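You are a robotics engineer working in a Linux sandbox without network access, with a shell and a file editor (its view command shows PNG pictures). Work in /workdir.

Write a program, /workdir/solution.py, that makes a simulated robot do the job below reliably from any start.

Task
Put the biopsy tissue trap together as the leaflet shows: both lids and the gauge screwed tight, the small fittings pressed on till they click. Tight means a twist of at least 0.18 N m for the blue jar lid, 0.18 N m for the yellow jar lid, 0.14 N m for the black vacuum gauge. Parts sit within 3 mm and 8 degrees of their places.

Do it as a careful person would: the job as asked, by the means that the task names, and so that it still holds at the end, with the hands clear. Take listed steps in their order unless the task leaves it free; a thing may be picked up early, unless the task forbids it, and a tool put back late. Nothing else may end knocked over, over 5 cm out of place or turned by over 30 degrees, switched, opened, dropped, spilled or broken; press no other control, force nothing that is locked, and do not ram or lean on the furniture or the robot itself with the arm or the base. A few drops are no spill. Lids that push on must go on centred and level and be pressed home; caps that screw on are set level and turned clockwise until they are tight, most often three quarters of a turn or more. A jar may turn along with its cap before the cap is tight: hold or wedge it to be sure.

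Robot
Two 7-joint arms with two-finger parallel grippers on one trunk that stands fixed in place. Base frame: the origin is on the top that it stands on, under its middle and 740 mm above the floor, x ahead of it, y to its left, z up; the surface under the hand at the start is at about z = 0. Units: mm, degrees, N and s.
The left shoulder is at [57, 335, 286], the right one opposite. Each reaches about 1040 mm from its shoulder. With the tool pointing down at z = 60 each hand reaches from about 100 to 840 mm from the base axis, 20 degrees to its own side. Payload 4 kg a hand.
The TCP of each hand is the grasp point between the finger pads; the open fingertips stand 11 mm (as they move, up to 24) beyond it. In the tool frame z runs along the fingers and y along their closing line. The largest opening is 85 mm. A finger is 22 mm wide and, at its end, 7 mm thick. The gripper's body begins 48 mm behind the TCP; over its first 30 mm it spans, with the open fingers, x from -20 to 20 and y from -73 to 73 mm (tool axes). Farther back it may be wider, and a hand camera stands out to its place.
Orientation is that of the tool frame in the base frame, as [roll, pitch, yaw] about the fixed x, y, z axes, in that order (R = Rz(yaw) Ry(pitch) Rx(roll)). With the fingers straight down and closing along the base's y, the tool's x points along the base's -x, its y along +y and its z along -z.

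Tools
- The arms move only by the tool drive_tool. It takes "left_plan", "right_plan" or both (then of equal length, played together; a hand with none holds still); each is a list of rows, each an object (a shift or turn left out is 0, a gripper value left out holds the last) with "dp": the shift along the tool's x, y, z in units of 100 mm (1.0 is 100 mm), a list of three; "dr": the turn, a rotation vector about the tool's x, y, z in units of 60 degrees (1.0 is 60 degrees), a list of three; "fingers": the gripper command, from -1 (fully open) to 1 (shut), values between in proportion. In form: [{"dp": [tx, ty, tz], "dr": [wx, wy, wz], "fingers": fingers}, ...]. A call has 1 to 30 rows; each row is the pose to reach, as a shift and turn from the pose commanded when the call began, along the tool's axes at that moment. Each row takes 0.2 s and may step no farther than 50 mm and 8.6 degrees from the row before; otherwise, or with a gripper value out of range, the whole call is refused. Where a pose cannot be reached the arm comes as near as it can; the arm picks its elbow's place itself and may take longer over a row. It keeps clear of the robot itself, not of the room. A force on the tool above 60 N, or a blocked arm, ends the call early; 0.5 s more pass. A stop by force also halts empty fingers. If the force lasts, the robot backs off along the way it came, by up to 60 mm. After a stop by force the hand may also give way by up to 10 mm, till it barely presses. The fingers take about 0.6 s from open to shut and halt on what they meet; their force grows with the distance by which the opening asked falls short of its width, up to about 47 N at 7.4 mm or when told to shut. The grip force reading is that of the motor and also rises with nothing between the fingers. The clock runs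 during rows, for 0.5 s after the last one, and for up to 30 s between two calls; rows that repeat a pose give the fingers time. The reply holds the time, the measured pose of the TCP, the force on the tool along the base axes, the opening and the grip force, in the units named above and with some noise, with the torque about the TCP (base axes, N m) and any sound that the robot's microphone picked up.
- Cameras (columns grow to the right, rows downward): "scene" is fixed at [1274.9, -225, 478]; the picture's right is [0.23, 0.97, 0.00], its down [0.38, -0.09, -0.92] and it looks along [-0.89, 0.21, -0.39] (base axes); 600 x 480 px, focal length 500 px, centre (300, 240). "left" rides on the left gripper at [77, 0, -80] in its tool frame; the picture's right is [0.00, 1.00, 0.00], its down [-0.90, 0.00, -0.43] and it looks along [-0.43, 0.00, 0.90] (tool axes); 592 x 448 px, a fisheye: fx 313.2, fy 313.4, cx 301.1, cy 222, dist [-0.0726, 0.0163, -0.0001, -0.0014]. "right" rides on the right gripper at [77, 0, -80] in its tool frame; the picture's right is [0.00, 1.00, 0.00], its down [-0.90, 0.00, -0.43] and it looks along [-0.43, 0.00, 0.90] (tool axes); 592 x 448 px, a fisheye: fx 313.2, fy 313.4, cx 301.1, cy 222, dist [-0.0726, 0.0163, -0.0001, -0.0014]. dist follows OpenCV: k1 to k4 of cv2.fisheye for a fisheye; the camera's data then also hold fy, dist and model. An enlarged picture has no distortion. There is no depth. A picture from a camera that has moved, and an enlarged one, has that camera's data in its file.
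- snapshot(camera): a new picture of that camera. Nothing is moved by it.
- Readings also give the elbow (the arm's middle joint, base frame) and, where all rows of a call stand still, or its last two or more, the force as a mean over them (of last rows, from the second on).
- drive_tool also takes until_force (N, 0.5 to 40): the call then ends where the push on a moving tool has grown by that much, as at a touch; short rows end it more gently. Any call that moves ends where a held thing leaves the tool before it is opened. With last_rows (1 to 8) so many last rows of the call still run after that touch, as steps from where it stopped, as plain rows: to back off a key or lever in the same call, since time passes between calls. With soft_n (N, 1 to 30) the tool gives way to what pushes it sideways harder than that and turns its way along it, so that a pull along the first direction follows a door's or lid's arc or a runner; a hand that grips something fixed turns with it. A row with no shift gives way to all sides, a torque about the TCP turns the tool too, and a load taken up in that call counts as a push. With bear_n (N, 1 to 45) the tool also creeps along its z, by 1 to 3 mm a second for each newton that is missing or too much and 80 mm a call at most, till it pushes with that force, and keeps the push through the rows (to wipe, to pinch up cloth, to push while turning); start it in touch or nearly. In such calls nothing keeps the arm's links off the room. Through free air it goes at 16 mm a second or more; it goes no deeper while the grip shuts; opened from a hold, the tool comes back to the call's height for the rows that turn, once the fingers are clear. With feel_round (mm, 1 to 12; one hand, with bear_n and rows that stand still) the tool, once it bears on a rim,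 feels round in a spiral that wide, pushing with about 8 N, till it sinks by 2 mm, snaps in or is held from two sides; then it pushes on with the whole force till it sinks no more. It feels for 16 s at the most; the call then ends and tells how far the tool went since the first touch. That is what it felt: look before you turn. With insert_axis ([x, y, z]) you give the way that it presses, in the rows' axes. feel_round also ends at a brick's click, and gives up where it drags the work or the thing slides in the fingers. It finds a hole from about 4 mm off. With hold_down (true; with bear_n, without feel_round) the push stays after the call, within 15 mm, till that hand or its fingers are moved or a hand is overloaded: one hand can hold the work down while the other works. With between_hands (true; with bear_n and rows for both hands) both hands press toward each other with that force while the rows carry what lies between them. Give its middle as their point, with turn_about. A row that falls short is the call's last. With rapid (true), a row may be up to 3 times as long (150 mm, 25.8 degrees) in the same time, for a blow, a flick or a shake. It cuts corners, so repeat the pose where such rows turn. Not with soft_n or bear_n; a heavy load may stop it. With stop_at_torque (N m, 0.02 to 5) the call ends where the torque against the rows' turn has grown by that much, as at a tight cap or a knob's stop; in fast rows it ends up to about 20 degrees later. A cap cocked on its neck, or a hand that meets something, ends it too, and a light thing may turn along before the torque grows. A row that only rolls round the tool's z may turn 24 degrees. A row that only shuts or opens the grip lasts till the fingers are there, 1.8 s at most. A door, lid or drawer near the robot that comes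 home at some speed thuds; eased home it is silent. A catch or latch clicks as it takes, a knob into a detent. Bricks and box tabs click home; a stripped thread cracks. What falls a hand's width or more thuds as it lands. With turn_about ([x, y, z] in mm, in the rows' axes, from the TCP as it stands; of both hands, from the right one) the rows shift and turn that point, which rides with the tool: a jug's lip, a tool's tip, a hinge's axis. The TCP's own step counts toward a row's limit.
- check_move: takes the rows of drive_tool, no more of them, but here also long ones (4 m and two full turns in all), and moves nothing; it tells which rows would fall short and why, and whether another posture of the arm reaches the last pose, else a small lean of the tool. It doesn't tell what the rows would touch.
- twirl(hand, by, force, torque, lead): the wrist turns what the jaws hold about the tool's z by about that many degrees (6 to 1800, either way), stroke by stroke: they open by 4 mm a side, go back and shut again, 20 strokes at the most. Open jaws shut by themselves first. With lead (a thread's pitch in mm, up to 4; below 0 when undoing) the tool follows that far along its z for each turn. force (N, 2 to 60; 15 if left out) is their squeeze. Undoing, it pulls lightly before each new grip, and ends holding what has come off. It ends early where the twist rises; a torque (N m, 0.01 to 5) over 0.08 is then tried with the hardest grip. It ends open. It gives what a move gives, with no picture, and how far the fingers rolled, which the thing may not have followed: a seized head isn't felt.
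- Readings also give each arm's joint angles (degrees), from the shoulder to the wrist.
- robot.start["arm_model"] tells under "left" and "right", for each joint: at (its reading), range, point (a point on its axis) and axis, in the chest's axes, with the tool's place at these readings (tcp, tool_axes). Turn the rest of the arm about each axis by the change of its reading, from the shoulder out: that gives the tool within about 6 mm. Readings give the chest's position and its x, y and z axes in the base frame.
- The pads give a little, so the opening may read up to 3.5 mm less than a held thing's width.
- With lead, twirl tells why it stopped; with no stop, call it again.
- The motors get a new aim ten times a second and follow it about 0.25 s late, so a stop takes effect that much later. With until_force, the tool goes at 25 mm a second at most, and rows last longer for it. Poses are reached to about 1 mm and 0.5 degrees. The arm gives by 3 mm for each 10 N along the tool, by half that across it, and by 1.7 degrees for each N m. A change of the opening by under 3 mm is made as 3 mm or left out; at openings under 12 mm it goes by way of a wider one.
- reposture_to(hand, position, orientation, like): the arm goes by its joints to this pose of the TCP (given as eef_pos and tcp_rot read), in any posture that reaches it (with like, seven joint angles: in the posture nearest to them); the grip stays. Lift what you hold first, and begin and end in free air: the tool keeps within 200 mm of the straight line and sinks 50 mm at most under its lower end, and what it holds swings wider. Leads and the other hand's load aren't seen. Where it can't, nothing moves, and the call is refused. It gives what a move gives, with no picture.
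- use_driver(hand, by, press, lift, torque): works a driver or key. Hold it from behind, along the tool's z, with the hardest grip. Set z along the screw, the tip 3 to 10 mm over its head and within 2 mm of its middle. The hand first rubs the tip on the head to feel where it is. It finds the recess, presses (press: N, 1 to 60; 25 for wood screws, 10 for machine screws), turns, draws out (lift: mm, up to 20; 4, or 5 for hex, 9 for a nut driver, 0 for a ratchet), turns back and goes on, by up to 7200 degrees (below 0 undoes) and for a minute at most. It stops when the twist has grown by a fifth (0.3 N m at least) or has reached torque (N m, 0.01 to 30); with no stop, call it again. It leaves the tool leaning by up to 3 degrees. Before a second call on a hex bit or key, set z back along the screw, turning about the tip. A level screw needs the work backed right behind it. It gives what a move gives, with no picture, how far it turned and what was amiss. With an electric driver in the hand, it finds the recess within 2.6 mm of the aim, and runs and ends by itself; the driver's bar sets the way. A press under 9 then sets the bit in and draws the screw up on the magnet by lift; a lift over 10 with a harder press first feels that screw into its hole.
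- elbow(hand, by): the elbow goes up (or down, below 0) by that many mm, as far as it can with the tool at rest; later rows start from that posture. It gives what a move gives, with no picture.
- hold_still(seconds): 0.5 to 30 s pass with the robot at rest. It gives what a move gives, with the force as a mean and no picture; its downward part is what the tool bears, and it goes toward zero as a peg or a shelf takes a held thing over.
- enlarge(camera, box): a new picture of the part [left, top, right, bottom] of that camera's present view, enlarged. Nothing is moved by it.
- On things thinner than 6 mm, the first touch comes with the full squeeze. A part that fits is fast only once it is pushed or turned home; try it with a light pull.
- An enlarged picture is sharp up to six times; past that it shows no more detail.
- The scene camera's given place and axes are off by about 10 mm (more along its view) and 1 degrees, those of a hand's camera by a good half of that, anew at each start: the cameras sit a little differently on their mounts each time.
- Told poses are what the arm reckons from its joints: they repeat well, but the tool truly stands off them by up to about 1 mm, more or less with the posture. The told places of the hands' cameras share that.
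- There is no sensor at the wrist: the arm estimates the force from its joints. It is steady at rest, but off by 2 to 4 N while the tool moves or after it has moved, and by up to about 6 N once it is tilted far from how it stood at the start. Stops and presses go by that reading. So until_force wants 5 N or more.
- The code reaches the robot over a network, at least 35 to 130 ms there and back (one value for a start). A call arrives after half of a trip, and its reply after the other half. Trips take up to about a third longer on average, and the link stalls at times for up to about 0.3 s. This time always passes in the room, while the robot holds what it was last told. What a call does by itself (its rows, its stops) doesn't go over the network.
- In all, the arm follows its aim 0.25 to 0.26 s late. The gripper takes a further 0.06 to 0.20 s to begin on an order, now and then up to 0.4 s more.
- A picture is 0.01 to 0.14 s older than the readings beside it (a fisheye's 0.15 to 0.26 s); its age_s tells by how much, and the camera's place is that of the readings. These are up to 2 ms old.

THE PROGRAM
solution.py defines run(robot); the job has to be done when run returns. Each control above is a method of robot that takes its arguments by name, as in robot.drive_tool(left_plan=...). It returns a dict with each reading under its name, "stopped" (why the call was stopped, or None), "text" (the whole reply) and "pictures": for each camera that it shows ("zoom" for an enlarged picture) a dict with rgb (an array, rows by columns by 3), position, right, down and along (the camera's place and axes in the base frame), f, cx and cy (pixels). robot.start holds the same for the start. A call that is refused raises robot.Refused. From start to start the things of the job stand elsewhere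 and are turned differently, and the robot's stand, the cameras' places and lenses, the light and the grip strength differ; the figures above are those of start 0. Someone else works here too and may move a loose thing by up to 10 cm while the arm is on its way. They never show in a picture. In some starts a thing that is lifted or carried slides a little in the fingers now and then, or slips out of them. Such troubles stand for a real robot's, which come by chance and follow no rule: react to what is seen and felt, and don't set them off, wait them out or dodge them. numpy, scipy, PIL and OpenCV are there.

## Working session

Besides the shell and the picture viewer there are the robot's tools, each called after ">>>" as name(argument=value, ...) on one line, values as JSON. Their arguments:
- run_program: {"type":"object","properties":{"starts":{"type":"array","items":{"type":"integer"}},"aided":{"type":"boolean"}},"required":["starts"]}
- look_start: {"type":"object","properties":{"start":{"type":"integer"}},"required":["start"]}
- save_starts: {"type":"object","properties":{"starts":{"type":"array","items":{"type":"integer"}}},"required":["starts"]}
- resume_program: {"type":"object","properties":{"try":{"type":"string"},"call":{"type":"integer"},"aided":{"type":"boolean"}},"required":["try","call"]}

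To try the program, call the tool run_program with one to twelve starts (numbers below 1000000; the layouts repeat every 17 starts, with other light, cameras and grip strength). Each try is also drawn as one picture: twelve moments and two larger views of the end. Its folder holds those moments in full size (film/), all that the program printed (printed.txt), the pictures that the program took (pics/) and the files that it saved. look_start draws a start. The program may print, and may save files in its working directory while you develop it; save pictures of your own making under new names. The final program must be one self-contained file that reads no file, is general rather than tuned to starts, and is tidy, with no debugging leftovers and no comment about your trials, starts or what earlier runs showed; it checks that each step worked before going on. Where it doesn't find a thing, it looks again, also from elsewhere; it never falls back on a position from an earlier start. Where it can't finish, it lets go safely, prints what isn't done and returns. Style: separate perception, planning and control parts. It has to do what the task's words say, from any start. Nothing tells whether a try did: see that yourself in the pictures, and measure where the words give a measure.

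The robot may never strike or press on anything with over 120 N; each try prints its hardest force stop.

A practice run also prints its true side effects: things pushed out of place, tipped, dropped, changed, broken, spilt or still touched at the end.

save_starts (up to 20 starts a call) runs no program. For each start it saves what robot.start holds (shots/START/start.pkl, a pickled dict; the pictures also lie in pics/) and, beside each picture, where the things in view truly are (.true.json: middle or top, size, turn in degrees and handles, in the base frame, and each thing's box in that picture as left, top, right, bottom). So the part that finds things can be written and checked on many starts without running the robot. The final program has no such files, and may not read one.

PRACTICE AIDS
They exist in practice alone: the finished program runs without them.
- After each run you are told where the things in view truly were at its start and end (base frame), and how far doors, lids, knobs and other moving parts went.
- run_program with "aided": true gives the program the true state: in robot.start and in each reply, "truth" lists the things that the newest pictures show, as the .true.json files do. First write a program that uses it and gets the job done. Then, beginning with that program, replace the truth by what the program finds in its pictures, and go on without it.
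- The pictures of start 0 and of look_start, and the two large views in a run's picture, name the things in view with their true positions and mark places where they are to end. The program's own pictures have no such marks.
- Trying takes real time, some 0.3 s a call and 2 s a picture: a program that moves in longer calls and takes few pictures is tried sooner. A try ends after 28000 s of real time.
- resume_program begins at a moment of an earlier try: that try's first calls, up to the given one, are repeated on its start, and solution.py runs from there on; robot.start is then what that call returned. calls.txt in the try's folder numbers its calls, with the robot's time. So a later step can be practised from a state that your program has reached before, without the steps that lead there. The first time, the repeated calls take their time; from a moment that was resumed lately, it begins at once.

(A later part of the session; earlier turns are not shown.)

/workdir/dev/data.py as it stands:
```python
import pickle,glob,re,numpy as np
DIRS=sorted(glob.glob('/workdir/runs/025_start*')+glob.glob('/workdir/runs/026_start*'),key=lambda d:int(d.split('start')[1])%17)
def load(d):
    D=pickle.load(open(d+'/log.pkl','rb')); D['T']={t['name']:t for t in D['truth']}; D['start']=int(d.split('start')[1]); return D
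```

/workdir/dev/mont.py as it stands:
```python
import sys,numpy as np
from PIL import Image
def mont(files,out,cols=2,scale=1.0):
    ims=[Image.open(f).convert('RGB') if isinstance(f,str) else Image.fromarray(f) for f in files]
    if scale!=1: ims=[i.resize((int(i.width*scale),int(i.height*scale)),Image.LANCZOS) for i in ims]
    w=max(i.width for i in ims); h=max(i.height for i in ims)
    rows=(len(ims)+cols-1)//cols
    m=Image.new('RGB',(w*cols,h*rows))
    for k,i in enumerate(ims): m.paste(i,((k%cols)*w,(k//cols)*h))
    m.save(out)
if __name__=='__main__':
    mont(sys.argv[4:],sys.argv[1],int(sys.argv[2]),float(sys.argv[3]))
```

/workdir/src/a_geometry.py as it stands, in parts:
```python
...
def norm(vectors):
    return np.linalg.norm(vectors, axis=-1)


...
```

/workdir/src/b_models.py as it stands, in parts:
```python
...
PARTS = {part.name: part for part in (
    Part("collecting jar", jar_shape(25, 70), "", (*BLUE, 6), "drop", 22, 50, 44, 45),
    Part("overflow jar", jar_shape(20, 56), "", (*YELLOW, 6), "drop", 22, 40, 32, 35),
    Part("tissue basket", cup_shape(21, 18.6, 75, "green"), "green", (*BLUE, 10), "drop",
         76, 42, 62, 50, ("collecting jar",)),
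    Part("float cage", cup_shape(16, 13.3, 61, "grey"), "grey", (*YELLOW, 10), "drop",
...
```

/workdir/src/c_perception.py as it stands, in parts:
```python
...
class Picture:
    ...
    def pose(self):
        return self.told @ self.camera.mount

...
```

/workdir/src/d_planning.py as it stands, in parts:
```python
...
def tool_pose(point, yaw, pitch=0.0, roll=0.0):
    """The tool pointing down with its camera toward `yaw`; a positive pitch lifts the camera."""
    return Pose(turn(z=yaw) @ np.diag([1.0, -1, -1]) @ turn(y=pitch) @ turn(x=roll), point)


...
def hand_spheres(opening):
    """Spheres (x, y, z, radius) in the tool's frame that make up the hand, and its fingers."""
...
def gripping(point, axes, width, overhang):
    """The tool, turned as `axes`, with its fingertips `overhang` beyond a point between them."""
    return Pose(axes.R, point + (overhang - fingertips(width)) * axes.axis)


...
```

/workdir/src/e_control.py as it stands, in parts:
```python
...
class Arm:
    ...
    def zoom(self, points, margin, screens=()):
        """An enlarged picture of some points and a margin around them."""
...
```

>>> resume_program(try="runs/029_start2", call=299, aided=true)

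```text
start 2: the program ran to its end; ended at 592 s after 54 calls; force stops 0; side effects: none; picture: runs/031_start2/film.png
truly, at the start (base frame, mm): trap stand middle [436.0, 35.0, 16.0], turned -55.0 degrees; collecting jar middle [168.0, -154.0, 39.0], turned 45.0 degrees; overflow jar middle [239.0, -83.0, 32.0], turned 45.0 degrees; green tissue basket middle [231.0, -216.0, 42.0], turned 45.0 degrees; white float cage middle [341.0, -53.0, 31.0], turned 147.0 degrees; orange float middle [505.0, 194.0, 18.0], turned 45.0 degrees; grey link pipe middle [793.0, 120.0, 20.0], turned -113.0 degrees; blue jar lid middle [296.0, -281.0, 20.0], turned 45.0 degrees; yellow jar lid middle [575.0, -73.0, 16.0], turned 123.0 degrees; purple check valve middle [617.0, 266.0, 13.0], turned -93.0 degrees; white air filter middle [560.0, 340.0, 19.0], turned 168.0 degrees; silver hose barb middle [615.0, 106.0, 20.0], turned 45.0 degrees; black vacuum gauge middle [566.0, 156.0, 17.0], turned 45.0 degrees; red regulator knob middle [519.0, 291.0, 9.0], turned -138.0 degrees; brass silencer middle [589.0, 235.0, 13.0], turned 136.0 degrees; trap leaflet middle [287.0, 241.0, 133.0], turned 45.0 degrees
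truly, at the end (base frame, mm): trap stand middle [436.0, 34.0, 16.0], turned -55.0 degrees; collecting jar middle [436.0, 87.0, 41.0], turned -119.0 degrees; overflow jar middle [483.0, 17.0, 34.0], turned -144.0 degrees; green tissue basket middle [436.0, 87.0, 48.0], turned -120.0 degrees; white float cage middle [483.0, 16.0, 41.0], turned -43.0 degrees; grey link pipe middle [793.0, 120.0, 20.0], turned -113.0 degrees; blue jar lid middle [436.0, 87.0, 84.0], turned 72.0 degrees; yellow jar lid middle [483.0, 17.0, 70.0], turned 123.0 degrees; purple check valve middle [615.0, 266.0, 13.0], turned 178.0 degrees; white air filter middle [560.0, 340.0, 19.0], turned 168.0 degrees; silver hose barb middle [615.0, 106.0, 20.0], turned 45.0 degrees; black vacuum gauge middle [566.0, 156.0, 17.0], turned 45.0 degrees; red regulator knob middle [519.0, 291.0, 9.0], turned -138.0 degrees; brass silencer middle [587.0, 234.0, 13.0], turned -159.0 degrees; trap fittings tray middle [622.0, 170.0, 6.0], turned 45.0 degrees; trap leaflet middle [287.0, 241.0, 133.0], turned 45.0 degrees
 M [0.17, -0.14, 0.27] op 45.2
bear 45            rel -85 jar -30 tilt 1 z [6.0, 62.0] stand [436.0, 34.0, 16.0] -55.0 0 p [486.9  15.   46.2] F [-8.8, 10.0, 45.5] M [0.24, -0.11, 0.25] op 46.4
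 roll 30 False     rel -91 jar -54 tilt 1 z [5.0, 62.0] stand [436.0, 34.0, 16.0] -55.0 0 p [486.7  14.7  45.8] F [-8.4, 9.5, 44.2] M [-0.29, 0.12, 0.3] op 46.8
  free             rel -90 jar -55 tilt 0 z [6.0, 62.0] stand [436.0, 34.0, 16.0] -55.0 0 p [482.6  15.1  44.5] F [-0.7, -0.3, 0.7] M [0.01, -0.01, -0.05] op 58.8
ff 45.8
bear 45            rel -91 jar -55 tilt 1 z [5.0, 62.0] stand [436.0, 34.0, 16.0] -55.0 0 p [486.6  14.6  45.9] F [-7.4, 6.1, 35.4] M [-0.31, -0.07, 0.25] op 46.4
bear 45            rel -91 jar -55 tilt 1 z [5.0, 62.0] stand [436.0, 34.0, 16.0] -55.0 0 p [486.5  14.4  45.4] F [-10.2, 8.7, 44.8] M [-0.39, 0.06, 0.22] op 46.8
 roll 29 False     rel -92 jar -83 tilt 1 z [5.0, 62.0] stand [436.0, 34.0, 16.0] -55.0 0 p [486.   14.8  45.8] F [-12.0, 8.8, 46.7] M [-0.39, 0.21, 0.24] op 46.4
  free             rel -92 jar -84 tilt 0 z [6.0, 62.0] stand [436.0, 34.0, 16.0] -55.0 0 p [483.3  16.7  45.8] F [-1.1, 0.7, 1.1] M [-0.01, -0.08, 0.04] op 58.4
ff 46.3
bear 45            rel -92 jar -84 tilt 1 z [5.0, 62.0] stand [436.0, 34.0, 16.0] -55.0 0 p [486.3  14.7  45.2] F [-9.8, 8.4, 38.4] M [-0.18, -0.08, 0.04] op 46.4
bear 45            rel -92 jar -84 tilt 1 z [5.0, 62.0] stand [436.0, 34.0, 16.0] -55.0 0 p [486.4  14.8  45.1] F [-10.7, 9.9, 44.0] M [-0.19, -0.06, 0.04] op 46.4
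 roll 30 False     rel -92 jar -114 tilt 1 z [5.0, 62.0] stand [436.0, 34.0, 16.0] -55.0 0 p [486.1  14.9  45.1] F [-12.1, 9.4, 44.4] M [-0.17, 0.11, 0.27] op 46.4
  free             rel -92 jar -114 tilt 0 z [6.0, 62.0] stand [436.0, 34.0, 16.0] -55.0 0 p [484.3  16.8  43.6] F [-0.7, -0.7, 0.2] M [0.15, 0.06, 0.03] op 58.8
ff 46.2
bear 45            rel -92 jar -114 tilt 1 z [5.0, 62.0] stand [436.0, 34.0, 16.0] -55.0 0 p [485.6  14.3  45.1] F [-9.5, 8.0, 40.4] M [-0.05, 0.12, 0.15] op 46.4
bear 45            rel -92 jar -114 tilt 1 z [5.0, 62.0] stand [436.0, 34.0, 16.0] -55.0 0 p [486.1  14.6  45.1] F [-9.8, 9.5, 43.9] M [-0.26, 0.08, 0.14] op 46.4
 roll 29 False     rel -93 jar -142 tilt 1 z [5.0, 63.0] stand [436.0, 34.0, 16.0] -55.0 0 p [485.7  14.8  45.1] F [-8.3, 8.2, 44.3] M [-0.24, 0.38, 0.23] op 46.4
  free             rel -93 jar -144 tilt 0 z [6.0, 62.0] stand [436.0, 34.0, 16.0] -55.0 0 p [483.   16.1  44.5] F [-2.5, 1.6, 0.3] M [-0.21, -0.16, 0.0] op 58.4
[]
```

```bash
cd /workdir && cat > /tmp/h1.py <<'E'
exec(open('/workdir/dev/lib.py').read())
def sph(pose,op):
    b,f=hand_spheres(op); return np.c_[pose@b[:,:3],b[:,3]],np.c_[pose@f[:,:3],f[:,3]]
def gap(a,b): return (norm(a[:,None,:3]-b[None,:,:3])-a[:,None,3]-b[None,:,3]).min()
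for name,zg in (('yellow lid',35),('blue lid',38)):
  part=PARTS[name]; w=PARTS[part.carriers[0]].width
  for al in (70,65,60,55):
    h=gripping(np.array([0,0,zg]),tool_pose((0,0,0),0,al),w,3); hb,hf=sph(h,w)
    row=[]
    for p in (0,-10,-20,-30):
        g=[]
        for yaw in (0,15,30,45,60,90):
            t=gripping(np.array([0,0,part.seat[2]+13]),tool_pose((0,0,0),yaw,p),part.width,5); tb,tf=sph(t,part.width+12)
            g.append(min(gap(hb,tb),gap(hf,tb),gap(hb,tf)))
        row.append(' '.join(f'{x:3.0f}' for x in g))
    t=gripping(np.array([0,0,part.seat[2]+13]),tool_pose((0,0,0),0,-20),part.width,5)
    print(name[:4],al,f'floor {(hb[:,2]-hb[:,3]).min():.0f} tip {(hf[:,2]-hf[:,3]).min():.0f} ff {gap(hf,sph(t,part.width+12)[1]):.0f} |',' | '.join(row))
E
python3 /tmp/h1.py; python3 - <<'E'
import glob
print(sorted(glob.glob('/workdir/runs/018_start0/pics/*.png'))[-5:], sorted(glob.glob('/workdir/runs/031_start2/pics/*zoom.png')))
E
```

```text
yell 70 floor 8 tip 24 ff 16 |  -6  -3   4   1   2 -16 |  13  11   5   2   2 -12 |  19  12   6   3   2  -1 |  20  13   7   4   1   4
yell 65 floor 18 tip 24 ff 14 | -18 -14  -4  -2  -6 -28 |   1   2   1  -1  -2 -20 |  16   9   2  -1  -2  -6 |  17  10   3   0  -3   2
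yell 60 floor 27 tip 25 ff 12 | -30 -24 -12  -5 -10 -36 | -11  -9  -5  -4  -6 -22 |   8   6  -1  -3  -6  -6 |  14   7  -1  -3  -7   1
yell 55 floor 37 tip 25 ff 10 | -37 -28 -16 -15 -21 -26 | -23 -21 -15  -8  -9 -20 |  -4  -4  -4  -7 -10  -7 |  11   3  -4  -6 -11  -3
blue 70 floor 10 tip 27 ff 27 |  -2   1   9   8   3 -22 |  16  17  11   9   7 -17 |  26  18  12  10   6  -7 |  27  20  14  10   4   4
blue 65 floor 20 tip 27 ff 24 | -13 -10  -1   5  -4 -27 |   4   6   7   6   3 -20 |  22  14   8   6   2  -8 |  24  16  10   6   1   4
blue 60 floor 30 tip 28 ff 22 | -24 -19  -9  -4  -9 -31 |  -7  -6  -1   2  -1 -22 |  10  10   4   2  -2  -8 |  20  12   6   2  -3   7
blue 55 floor 39 tip 28 ff 20 | -29 -24 -14 -15 -20 -26 | -18 -16 -12  -5  -6 -20 |  -2  -2  -0  -2  -5  -9 |  15   8   2  -2  -6  -0
['/workdir/runs/018_start0/pics/318_scene.png', '/workdir/runs/018_start0/pics/322_scene.png', '/workdir/runs/018_start0/pics/326_scene.png', '/workdir/runs/018_start0/pics/330_scene.png', '/workdir/runs/018_start0/pics/334_scene.png'] ['/workdir/runs/031_start2/pics/362_zoom.png']
```

```bash
cd /workdir && wc -l src/* && cat build.sh && cat src/a_geometry.py src/b_models.py
```

```text
   244 src/a_geometry.py
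   172 src/b_models.py
   591 src/c_perception.py
   417 src/d_planning.py
   191 src/e_control.py
   408 src/f_job.py
   125 src/z_debug.py
    34 src/z_exp.py
  2182 total
#!/bin/sh
# build.sh [debug]
cd /workdir; cat src/[a-y]_*.py > solution.py
[ -n "$1" ] && cat src/z_$1.py >> solution.py
python3 -m py_compile solution.py && wc -l solution.py
"""Puts the biopsy tissue trap together with a two-armed robot.

The file has five parts: geometry, models of the things, perception, planning and control,
followed by the job that ties them together. Units are mm, degrees and N throughout.
"""
from copy import copy
from dataclasses import dataclass
from functools import cached_property

import cv2
import numpy as np
from scipy.optimize import least_squares
from scipy.spatial import ConvexHull, cKDTree
from scipy.spatial.transform import Rotation


class Trouble(Exception):
    """A step did not work out; it may be tried again."""


# ======================================================================================
# Geometry
# ======================================================================================

UP = np.array([0.0, 0.0, 1.0])


def turn(x=0.0, y=0.0, z=0.0):
    """The rotation matrix of a rotation vector."""
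    return Rotation.from_rotvec([x, y, z], degrees=True).as_matrix()


def turn_of(matrix):
    """The rotation vector of a rotation matrix."""
    return Rotation.from_matrix(matrix).as_rotvec(degrees=True)


def wrap(angle):
    return (angle + 180.0) % 360.0 - 180.0


def norm(vectors):
    return np.linalg.norm(vectors, axis=-1)


def unit(vectors):
    return vectors / (norm(vectors)[..., None] + 1e-12)


def bearing(vector):
    """The direction of a vector as seen from above."""
    return np.degrees(np.arctan2(vector[1], vector[0]))


def heading(angle):
    """The level unit vector with that bearing."""
    return turn(z=angle)[:, 0]


def lattice(*axes):
    """All combinations of the values on the axes, one per row."""
    return np.stack(np.meshgrid(*axes, indexing="ij"), -1).reshape(-1, len(axes)).astype(float)


def spread(low, high, step):
    """The middles of equal pieces, at most a step long, that fill an interval."""
    count = max(1, int(np.ceil((high - low) / step)))
    return low + (high - low) * (np.arange(count) + 0.5) / count


class Pose:
    """A rigid placement with rotation R and position p; `@` applies it to poses or points."""

    def __init__(self, R=None, p=(0, 0, 0)):
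        self.R = np.eye(3) if R is None else np.array(R, float)
        self.p = np.array(p, float)

    def __matmul__(self, other):
        if isinstance(other, Pose):
            return Pose(self.R @ other.R, self.R @ other.p + self.p)
        return np.asarray(other, float) @ self.R.T + self.p

    @property
    def inverse(self):
        return Pose(self.R.T, -self.R.T @ self.p)

    @property
    def axis(self):
        return self.R[:, 2]

    @property
    def tilt(self):
        """The angle between the z axis and the vertical."""
        return np.degrees(np.arccos(np.clip(self.R[2, 2], -1, 1)))

    def shifted(self, shift):
        return Pose(self.R, self.p + shift)

    def raised(self, height):
        return self.shifted(height * UP)

    def turned(self, rotation, about):
        """This pose, turned about a point of the outer frame."""
        return Pose(rotation @ self.R, about + rotation @ (self.p - about))

    def nudged(self, change, about=(0, 0, 0)):
        """This pose after a shift and a turn (six numbers) in its own axes."""
        return self @ Pose().turned(turn(*change[3:]), np.array(about, float)).shifted(change[:3])


class Lathe:
    """A solid of revolution; its profile lists (radius, height, colour of the next stretch)."""

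    GRAIN = 0.1

    def __init__(self, profile, pose=Pose(), clear=False, smooth=()):
        self.profile = np.array([corner[:2] for corner in profile], float)
        self.colours = [corner[2] if len(corner) > 2 else None for corner in profile]
        self.pose, self.clear = pose, clear
        self.creases = [corner for k, corner in enumerate(self.profile)
                        if corner[0] > 0 and k not in smooth]

    def stretches(self):
        return zip(self.profile, self.profile[1:], self.colours)

    @staticmethod
    def _swept(radius, height, angle):
        return np.stack(np.broadcast_arrays(
            radius * np.cos(angle), radius * np.sin(angle), height), -1)

    def outline(self, eye, step):
        """Points on the creases and silhouettes seen from the eye, and their directions."""
        eye = self.pose.inverse @ eye
        points, tangents = [np.zeros((0, 3))], [np.zeros((0, 3))]
        for radius, height in self.creases:
            angles = spread(0, 2 * np.pi, min(step / radius, 0.8))
            points.append(self._swept(radius, height, angles))
            tangents.append(self._swept(1, 0, angles + np.pi / 2))
        for (r0, z0), (r1, z1), _ in self.stretches():
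            if z1 - z0 < 1.5:
                continue
            slope = (r1 - r0) / (z1 - z0)
            cosine = (r0 + slope * (eye[2] - z0)) / (norm(eye[:2]) + 1e-9)
            heights = spread(z0, z1, step)
            for side in (-1, 1) if abs(cosine) < 1 else ():
                angle = np.arctan2(eye[1], eye[0]) + side * np.arccos(cosine)
                points.append(self._swept(r0 + slope * (heights - z0), heights, angle))
                tangents.append(self._swept(slope + 0 * heights, 1, angle))
        return self.pose @ np.vstack(points), np.vstack(tangents) @ self.pose.R.T

    def skin(self, step):
        """Patches of surface points, each with its normals and its colour."""
        for start, end, colour in self.stretches():
            along = unit(end - start)
            for way in spread(0, norm(end - start), step):
                radius, height = start + way * along
                angles = spread(0, 2 * np.pi, step / max(radius, 1))
                yield (self.pose @ self._swept(radius, height, angles),
                       self._swept(along[1], -along[0], angles) @ self.pose.R.T, colour)

    @cached_property
    def _section(self):
        corners = np.vstack([self.profile, self.profile[[-1, 0]] * [0, 1] - [1, 0]])
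        corners = np.round((corners - [0, self.profile[:, 1].min() - 1]) / self.GRAIN)
        section = np.zeros(corners.max(0)[::-1].astype(int) + 5, np.uint8)
        cv2.fillPoly(section, [corners.astype(np.int32)], 1)
        return cv2.erode(section, np.ones((3, 3))) > 0

    def blocks(self, points, eye):
        """Whether this solid lies between each point and the eye."""
        points, eye = self.pose.inverse @ points, self.pose.inverse @ eye
        rays, size = unit(eye - points), norm(self.profile).max()
        hidden = (norm(np.cross(points, rays)) < size) & (not self.clear)
        points, rays = points[hidden], rays[hidden]
        first = np.maximum(-(points * rays).sum(1, keepdims=True) - size, 0)
        ways = first + np.r_[np.arange(0.4, 4, 0.5), np.arange(4, 2 * size, 1.8)]
        probes = points[:, None] + rays[:, None] * ways[..., None]
        rows = (probes[..., 2] - self.profile[:, 1].min() + 1) / self.GRAIN + 0.5
        columns = np.hypot(probes[..., 0], probes[..., 1]) / self.GRAIN + 0.5
        height, width = self._section.shape
        hidden[hidden] = self._section[np.clip(rows, 0, height - 1).astype(int),
                                       np.minimum(columns, width - 1).astype(int)].any(1)
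        return hidden


class Block:
    """A cuboid, given by its extent along each of its axes."""

    def __init__(self, x, y, z, colour=None, pose=Pose()):
        self.low, self.high = np.sort(np.array([x, y, z], float)).T
        self.colour, self.pose = colour, pose

    def _grid(self, step, spanned, ends):
        return lattice(*[spread(self.low[k], self.high[k], step) if k in spanned else ends(k)
                         for k in range(3)])

    def outline(self, eye, step):
        edges = [self._grid(step, [k], lambda j: [self.low[j], self.high[j]]) for k in range(3)]
        tangents = np.repeat(self.pose.R.T, [len(edge) for edge in edges], axis=0)
        return self.pose @ np.vstack(edges), tangents

    def skin(self, step):
        for k in range(3):
            for side, end in ((-1, self.low[k]), (1, self.high[k])):
                face = self._grid(step, {0, 1, 2} - {k}, lambda _: [end])
                yield self.pose @ face, face * 0 + side * self.pose.R[:, k], self.colour

    def blocks(self, points, eye):
        points, eye = self.pose.inverse @ points, self.pose.inverse @ eye
        rays = eye - points + 1e-9
        near, far = (self.low + 0.1 - points) / rays, (self.high - 0.1 - points) / rays
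        return (np.maximum(np.minimum(near, far).max(-1), 0)
                < np.minimum(np.maximum(near, far).min(-1), 1))


class Shape:
    """A rigid thing made of lathes and blocks. `grain` is the spacing of its sample points."""

    def __init__(self, *solids, grain=2.5):
        self.solids, self.grain = solids, grain
        patches = [patch for solid in solids for patch in solid.skin(grain)]
        self.points = np.vstack([patch[0] for patch in patches])
        self.normals = np.vstack([patch[1] for patch in patches])
        self.colours = np.concatenate([[patch[2] or ""] * len(patch[0]) for patch in patches])
        self.middle = (self.points.min(0) + self.points.max(0)) / 2
        self.height = self.points[:, 2].max()
        self.radius = norm(self.points - self.middle).max()

    def blocks(self, points, eye):
        return np.any([solid.blocks(points, eye) for solid in self.solids], axis=0)

    def outline(self, eye, step):
        """The edge points that the shape does not hide itself, and their directions."""
        points, tangents = map(np.vstack, zip(*[s.outline(eye, step) for s in self.solids]))
        shown = ~self.blocks(points, eye)
        return points[shown], tangents[shown]

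    def coloured_spots(self, eye, count=90):
        """Some surface points of known colour that face the eye, and their colours."""
        facing = (unit(eye - self.points) * self.normals).sum(1) > 0.35
        chosen = np.flatnonzero(facing & (self.colours != ""))
        chosen = chosen[::max(1, len(chosen) // count)]
        chosen = chosen[~self.blocks(self.points[chosen], eye)]
        return self.points[chosen], self.colours[chosen]


# ======================================================================================
# Models of the things
# ======================================================================================

TRAY_HALF = np.array([110.0, 140.0])
TRAY_FLOOR, TRAY_RIM = 4.0, 12.0
STUD_Y, STUD_TOP, BAR_TOP = -46.0, 31.0, 22.0
BLUE_X, YELLOW_X, RING_Y = -42.0, 42.0, 30.0
BARB_X, GAUGE_X, KNOB_X, SILENCER_X = -78.0, -30.0, 30.0, 76.0


def socket(radius, colour):
    """The start of a profile: the underside of a fitting, with its bore."""
    return [(0, 9), (4.2, 9), (4.2, 0, colour), (radius, 0, colour)]


def spigot(foot, top, colour, radius=4.0):
    """The end of a profile: a pin with a bevelled tip."""
    return [(radius, foot, colour), (radius, top - 1, colour), (radius - 1, top, colour), (0, top)]


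def jar_shape(radius, height):
    wall = [(0, 0), (radius, 0), (radius, height), (radius - 3.3, height)]
    stripes = [Lathe([(radius, z)], clear=True) for z in (21.7, 29.7, 39.0)]
    return Shape(Lathe(wall, clear=True), *stripes, grain=3.0)


def cup_shape(radius, inside, height, colour):
    return Shape(Lathe([(0, 0, colour), (radius, 0), (radius, height - 8, colour),
                        (radius, height, colour), (inside, height, colour),
                        (inside, height - 15), (inside, 3), (0, 3)], smooth=(2, 5)), grain=3.0)


def lid_shape(radius, colour):
    return Shape(Lathe([(0, 18), (radius - 2.7, 18), (radius - 2.7, 0, colour), (radius, 0, colour),
                        (radius, 20.5, colour), (radius - 1.5, 22, colour)]
                       + spigot(22, 31, colour)))


def pipe_shape():
    def tube(start, end):
        along = np.subtract(end, start).astype(float)
        lean = turn(x=-np.degrees(np.arctan2(along[1], along[2])))
        return Lathe([(0, 0), (6, 0, "grey"), (6, norm(along)), (0, norm(along))],
                     Pose(lean, start), smooth=(1, 2))

    solids = [tube((0, -35, 34), (0, 35, 34))]
    for side in (-1, 1):
        solids += [Lathe(socket(8.5, "grey") + [(8.5, 16, "grey"), (6, 16), (0, 16)],
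                         Pose(p=(0, 42 * side, 0))),
                   tube((0, 42 * side, 16), (0, 42 * side, 28)),
                   tube((0, 41 * side, 29), (0, 37 * side, 33))]
    return Shape(*solids)


def stand_shape(colours):
    solids = [Block((-100, 100), (-66, 66), (0, 6)), Block((-94, 94), (-59.3, -32.8), (6, BAR_TOP))]
    for x, outside, colour in zip((BLUE_X, YELLOW_X), (29.95, 24.9), colours):
        inside = outside - 4.38
        solids.append(Lathe([(inside, 6), (outside, 6, colour), (outside, 22, colour),
                             (inside + 1.5, 22, colour), (inside, 20.5, colour), (inside, 6)],
                            Pose(p=(x, RING_Y, 0)), smooth=(5,)))
    for x, radius in ((BARB_X, 4), (GAUGE_X, 3), (KNOB_X, 4), (SILENCER_X, 4)):
        solids.append(Lathe(spigot(BAR_TOP, STUD_TOP, None, radius), Pose(p=(x, STUD_Y, 0))))
    return Shape(*solids, grain=3.0)


EMPTY_STAND = stand_shape(("blue", "yellow"))
STAND = stand_shape((None, None))  # the jars hide the colours of its rings
TRAY = Shape(*[Block((side * 107, side * 110), (-128, 128), (3, TRAY_RIM)) for side in (-1, 1)],
             *[Block((-98, 98), (side * 137, side * 140), (3, TRAY_RIM)) for side in (-1, 1)],
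             *[Block((-9, 9), (0, 3), (3, TRAY_RIM), pose=Pose(turn(z=-45 * a * b), (103 * a, 133 * b, 0)))
               for a in (-1, 1) for b in (-1, 1)], grain=4.0)
SHOULDER = np.array([60.0, 330.0, 285.8])
# The robot's own mast and the two columns that carry its arms.
TRUNK = Shape(Lathe([(47, 0), (47, 47), (40, 50), (32, 84)]), Block((-95, 66), (-25, 25), (84, 105)),
              Block((-60, 14), (-13, 13), (105, 500)),
              *[Lathe([(47, 0), (47, 330), (0, 330)], Pose(p=SHOULDER * [1, side, 0]))
                for side in (-1, 1)], grain=6.0)
TRUNK_SCREENS = [Block((-95, 66), (-40, 40), (0, 105)), Block((-60, 14), (-13, 13), (105, 500)),
                 Block((13, 107), (283, 377), (0, 400)), Block((13, 107), (-283, -377), (0, 400))]
LEAFLET = Shape(Block((-210, 210), (-96, 96), (0, 3)),
                Block((-210, 210), (0, 4), (0, 300), "grey", Pose(turn(x=-30), (0, -96, 5))),
                grain=6.0)


@dataclass(eq=False)
class Part:
    """A part of the trap and how it is mounted."""

    name: str
    shape: Shape
    colour: str          # what to look for first; "" for glass and mirror metal
    seat: tuple          # its foot on the finished trap, in the stand's frame
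    joint: str           # "drop", "screw" or "press"
    entry: float         # the height of the rim or pin that its foot has to pass
    width: float         # between the fingers
    tips: float          # how far over its foot the fingertips hold it
    waist: float         # where along its axis it is held while it lies
    carriers: tuple = () # the parts that it sits in or on, if not the stand itself
    round: bool = True   # whether it looks the same from all sides
    travel: float = 0.0  # how far it sinks as it is screwed or pressed home
    turns: float = 0.0   # the turns of its thread

    @cached_property
    def lowest(self):
        """The height of its foot where the fingers let go of it."""
        if self.joint == "drop":
            return max(self.seat[2], self.entry + 1.5 - self.tips)
        return self.seat[2] + self.travel

    @cached_property
    def core(self):
        """A point within the part."""
        return np.array([0, 0, self.shape.height / 2 if self.round else self.waist])

    @cached_property
    def rests(self):
        """The poses in which it can rest on a level top at height 0, its core over the origin."""
        tilts = [0.0, 90.0]
        if self.round:
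            profile = self.shape.solids[0].profile
            section = np.vstack([profile, profile * [-1, 1]])
            hull = ConvexHull(section)
            tilts = []
            for ends, (across, along, _) in zip(section[hull.simplices], hull.equations):
                span = np.sort((ends - self.core[1:]) @ [-along, across])
                if across > -1e-6 and span[1] - span[0] > 7 and span[0] < 3 and span[1] > -6:
                    tilts.append(np.degrees(np.arctan2(abs(across), -along)))
        poses = [Pose(turn(y=tilt)) @ Pose(p=-self.core) for tilt in sorted(tilts)]
        return [pose.raised(-(pose @ self.shape.points)[:, 2].min()) for pose in poses]


BLUE, YELLOW = (BLUE_X, RING_Y), (YELLOW_X, RING_Y)
PARTS = {part.name: part for part in (
    Part("collecting jar", jar_shape(25, 70), "", (*BLUE, 6), "drop", 22, 50, 44, 45),
    Part("overflow jar", jar_shape(20, 56), "", (*YELLOW, 6), "drop", 22, 40, 32, 35),
    Part("tissue basket", cup_shape(21, 18.6, 75, "green"), "green", (*BLUE, 10), "drop",
         76, 42, 62, 50, ("collecting jar",)),
    Part("float cage", cup_shape(16, 13.3, 61, "grey"), "grey", (*YELLOW, 10), "drop",
         62, 32, 48, 40, ("overflow jar",)),
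    Part("float", Shape(Lathe([(0, 0, "orange"), (10, 0, "orange"), (12, 2, "orange"),
                               (12, 25, "orange"), (9, 28, "orange"), (0, 28)])),
         "orange", (*YELLOW, 14), "drop", 71, 24, 17, 16, ("float cage",)),
    Part("blue lid", lid_shape(28, "blue"), "blue", (*BLUE, 67.7), "screw",
         76, 56, 6, 13, ("collecting jar",), travel=6.3, turns=1.5),
    Part("yellow lid", lid_shape(23, "yellow"), "yellow", (*YELLOW, 53.7), "screw",
         62, 46, 6, 13, ("overflow jar",), travel=6.3, turns=1.5),
    Part("check valve", Shape(Lathe(socket(9, "purple") + [(9, 21.2, "purple"), (8.2, 22, "purple")]
                                    + spigot(22, 33, "purple")), grain=2.0),
         "purple", (*BLUE, 90), "press", 99, 18, 7, 12, ("blue lid",), travel=1.0),
    Part("air filter", Shape(Lathe(socket(9, "grey") + [
        (9, 14, "grey"), (16, 14, "grey"), (18, 16), (18, 18, "green"), (18, 22), (18, 24, "grey"),
        (16, 26, "grey"), (9, 26, "grey"), (9, 36, "grey")] + spigot(36, 47, "grey"))),
         "grey", (*YELLOW, 76), "press", 85, 36, 12, 20, ("yellow lid",), travel=1.0),
    Part("link pipe", pipe_shape(), "grey", (0, RING_Y, 112), "drop",
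         123, 12, 26, 34, ("check valve", "air filter"), round=False),
    Part("vacuum gauge", Shape(Lathe(socket(10, None) + [
        (10, 13), (19, 13, "black"), (19, 24.6), (17.2, 26, "grey"), (0, 26)])),
         "grey", (GAUGE_X, STUD_Y, BAR_TOP), "screw", STUD_TOP, 38, 11, 19, travel=3.0, turns=3.0),
    Part("hose barb", Shape(Lathe(socket(9, None) + [
        (9, 13), (8.2, 14), (3.8, 14), (3.8, 22.5), (5.6, 22.5), (3.8, 32), (0, 32)]), grain=2.0),
         "", (BARB_X, STUD_Y, BAR_TOP), "press", STUD_TOP, 18, 3, 9, travel=1.0),
    Part("regulator knob", Shape(Lathe(socket(13, "red") + [(13, 17, "red"), (12, 18, "red"),
                                                            (0, 18)])),
         "red", (KNOB_X, STUD_Y, BAR_TOP), "press", STUD_TOP, 26, 5, 10, travel=1.0),
    Part("silencer", Shape(Lathe(socket(9, "brass") + [
        (9, 12), (7.6, 12, "brass"), (7.5, 26, "brass"), (5.5, 28, "brass"), (0, 28)]), grain=2.0),
         "brass", (SILENCER_X, STUD_Y, BAR_TOP), "press", STUD_TOP, 18, 3, 11, travel=1.0),
)}
```

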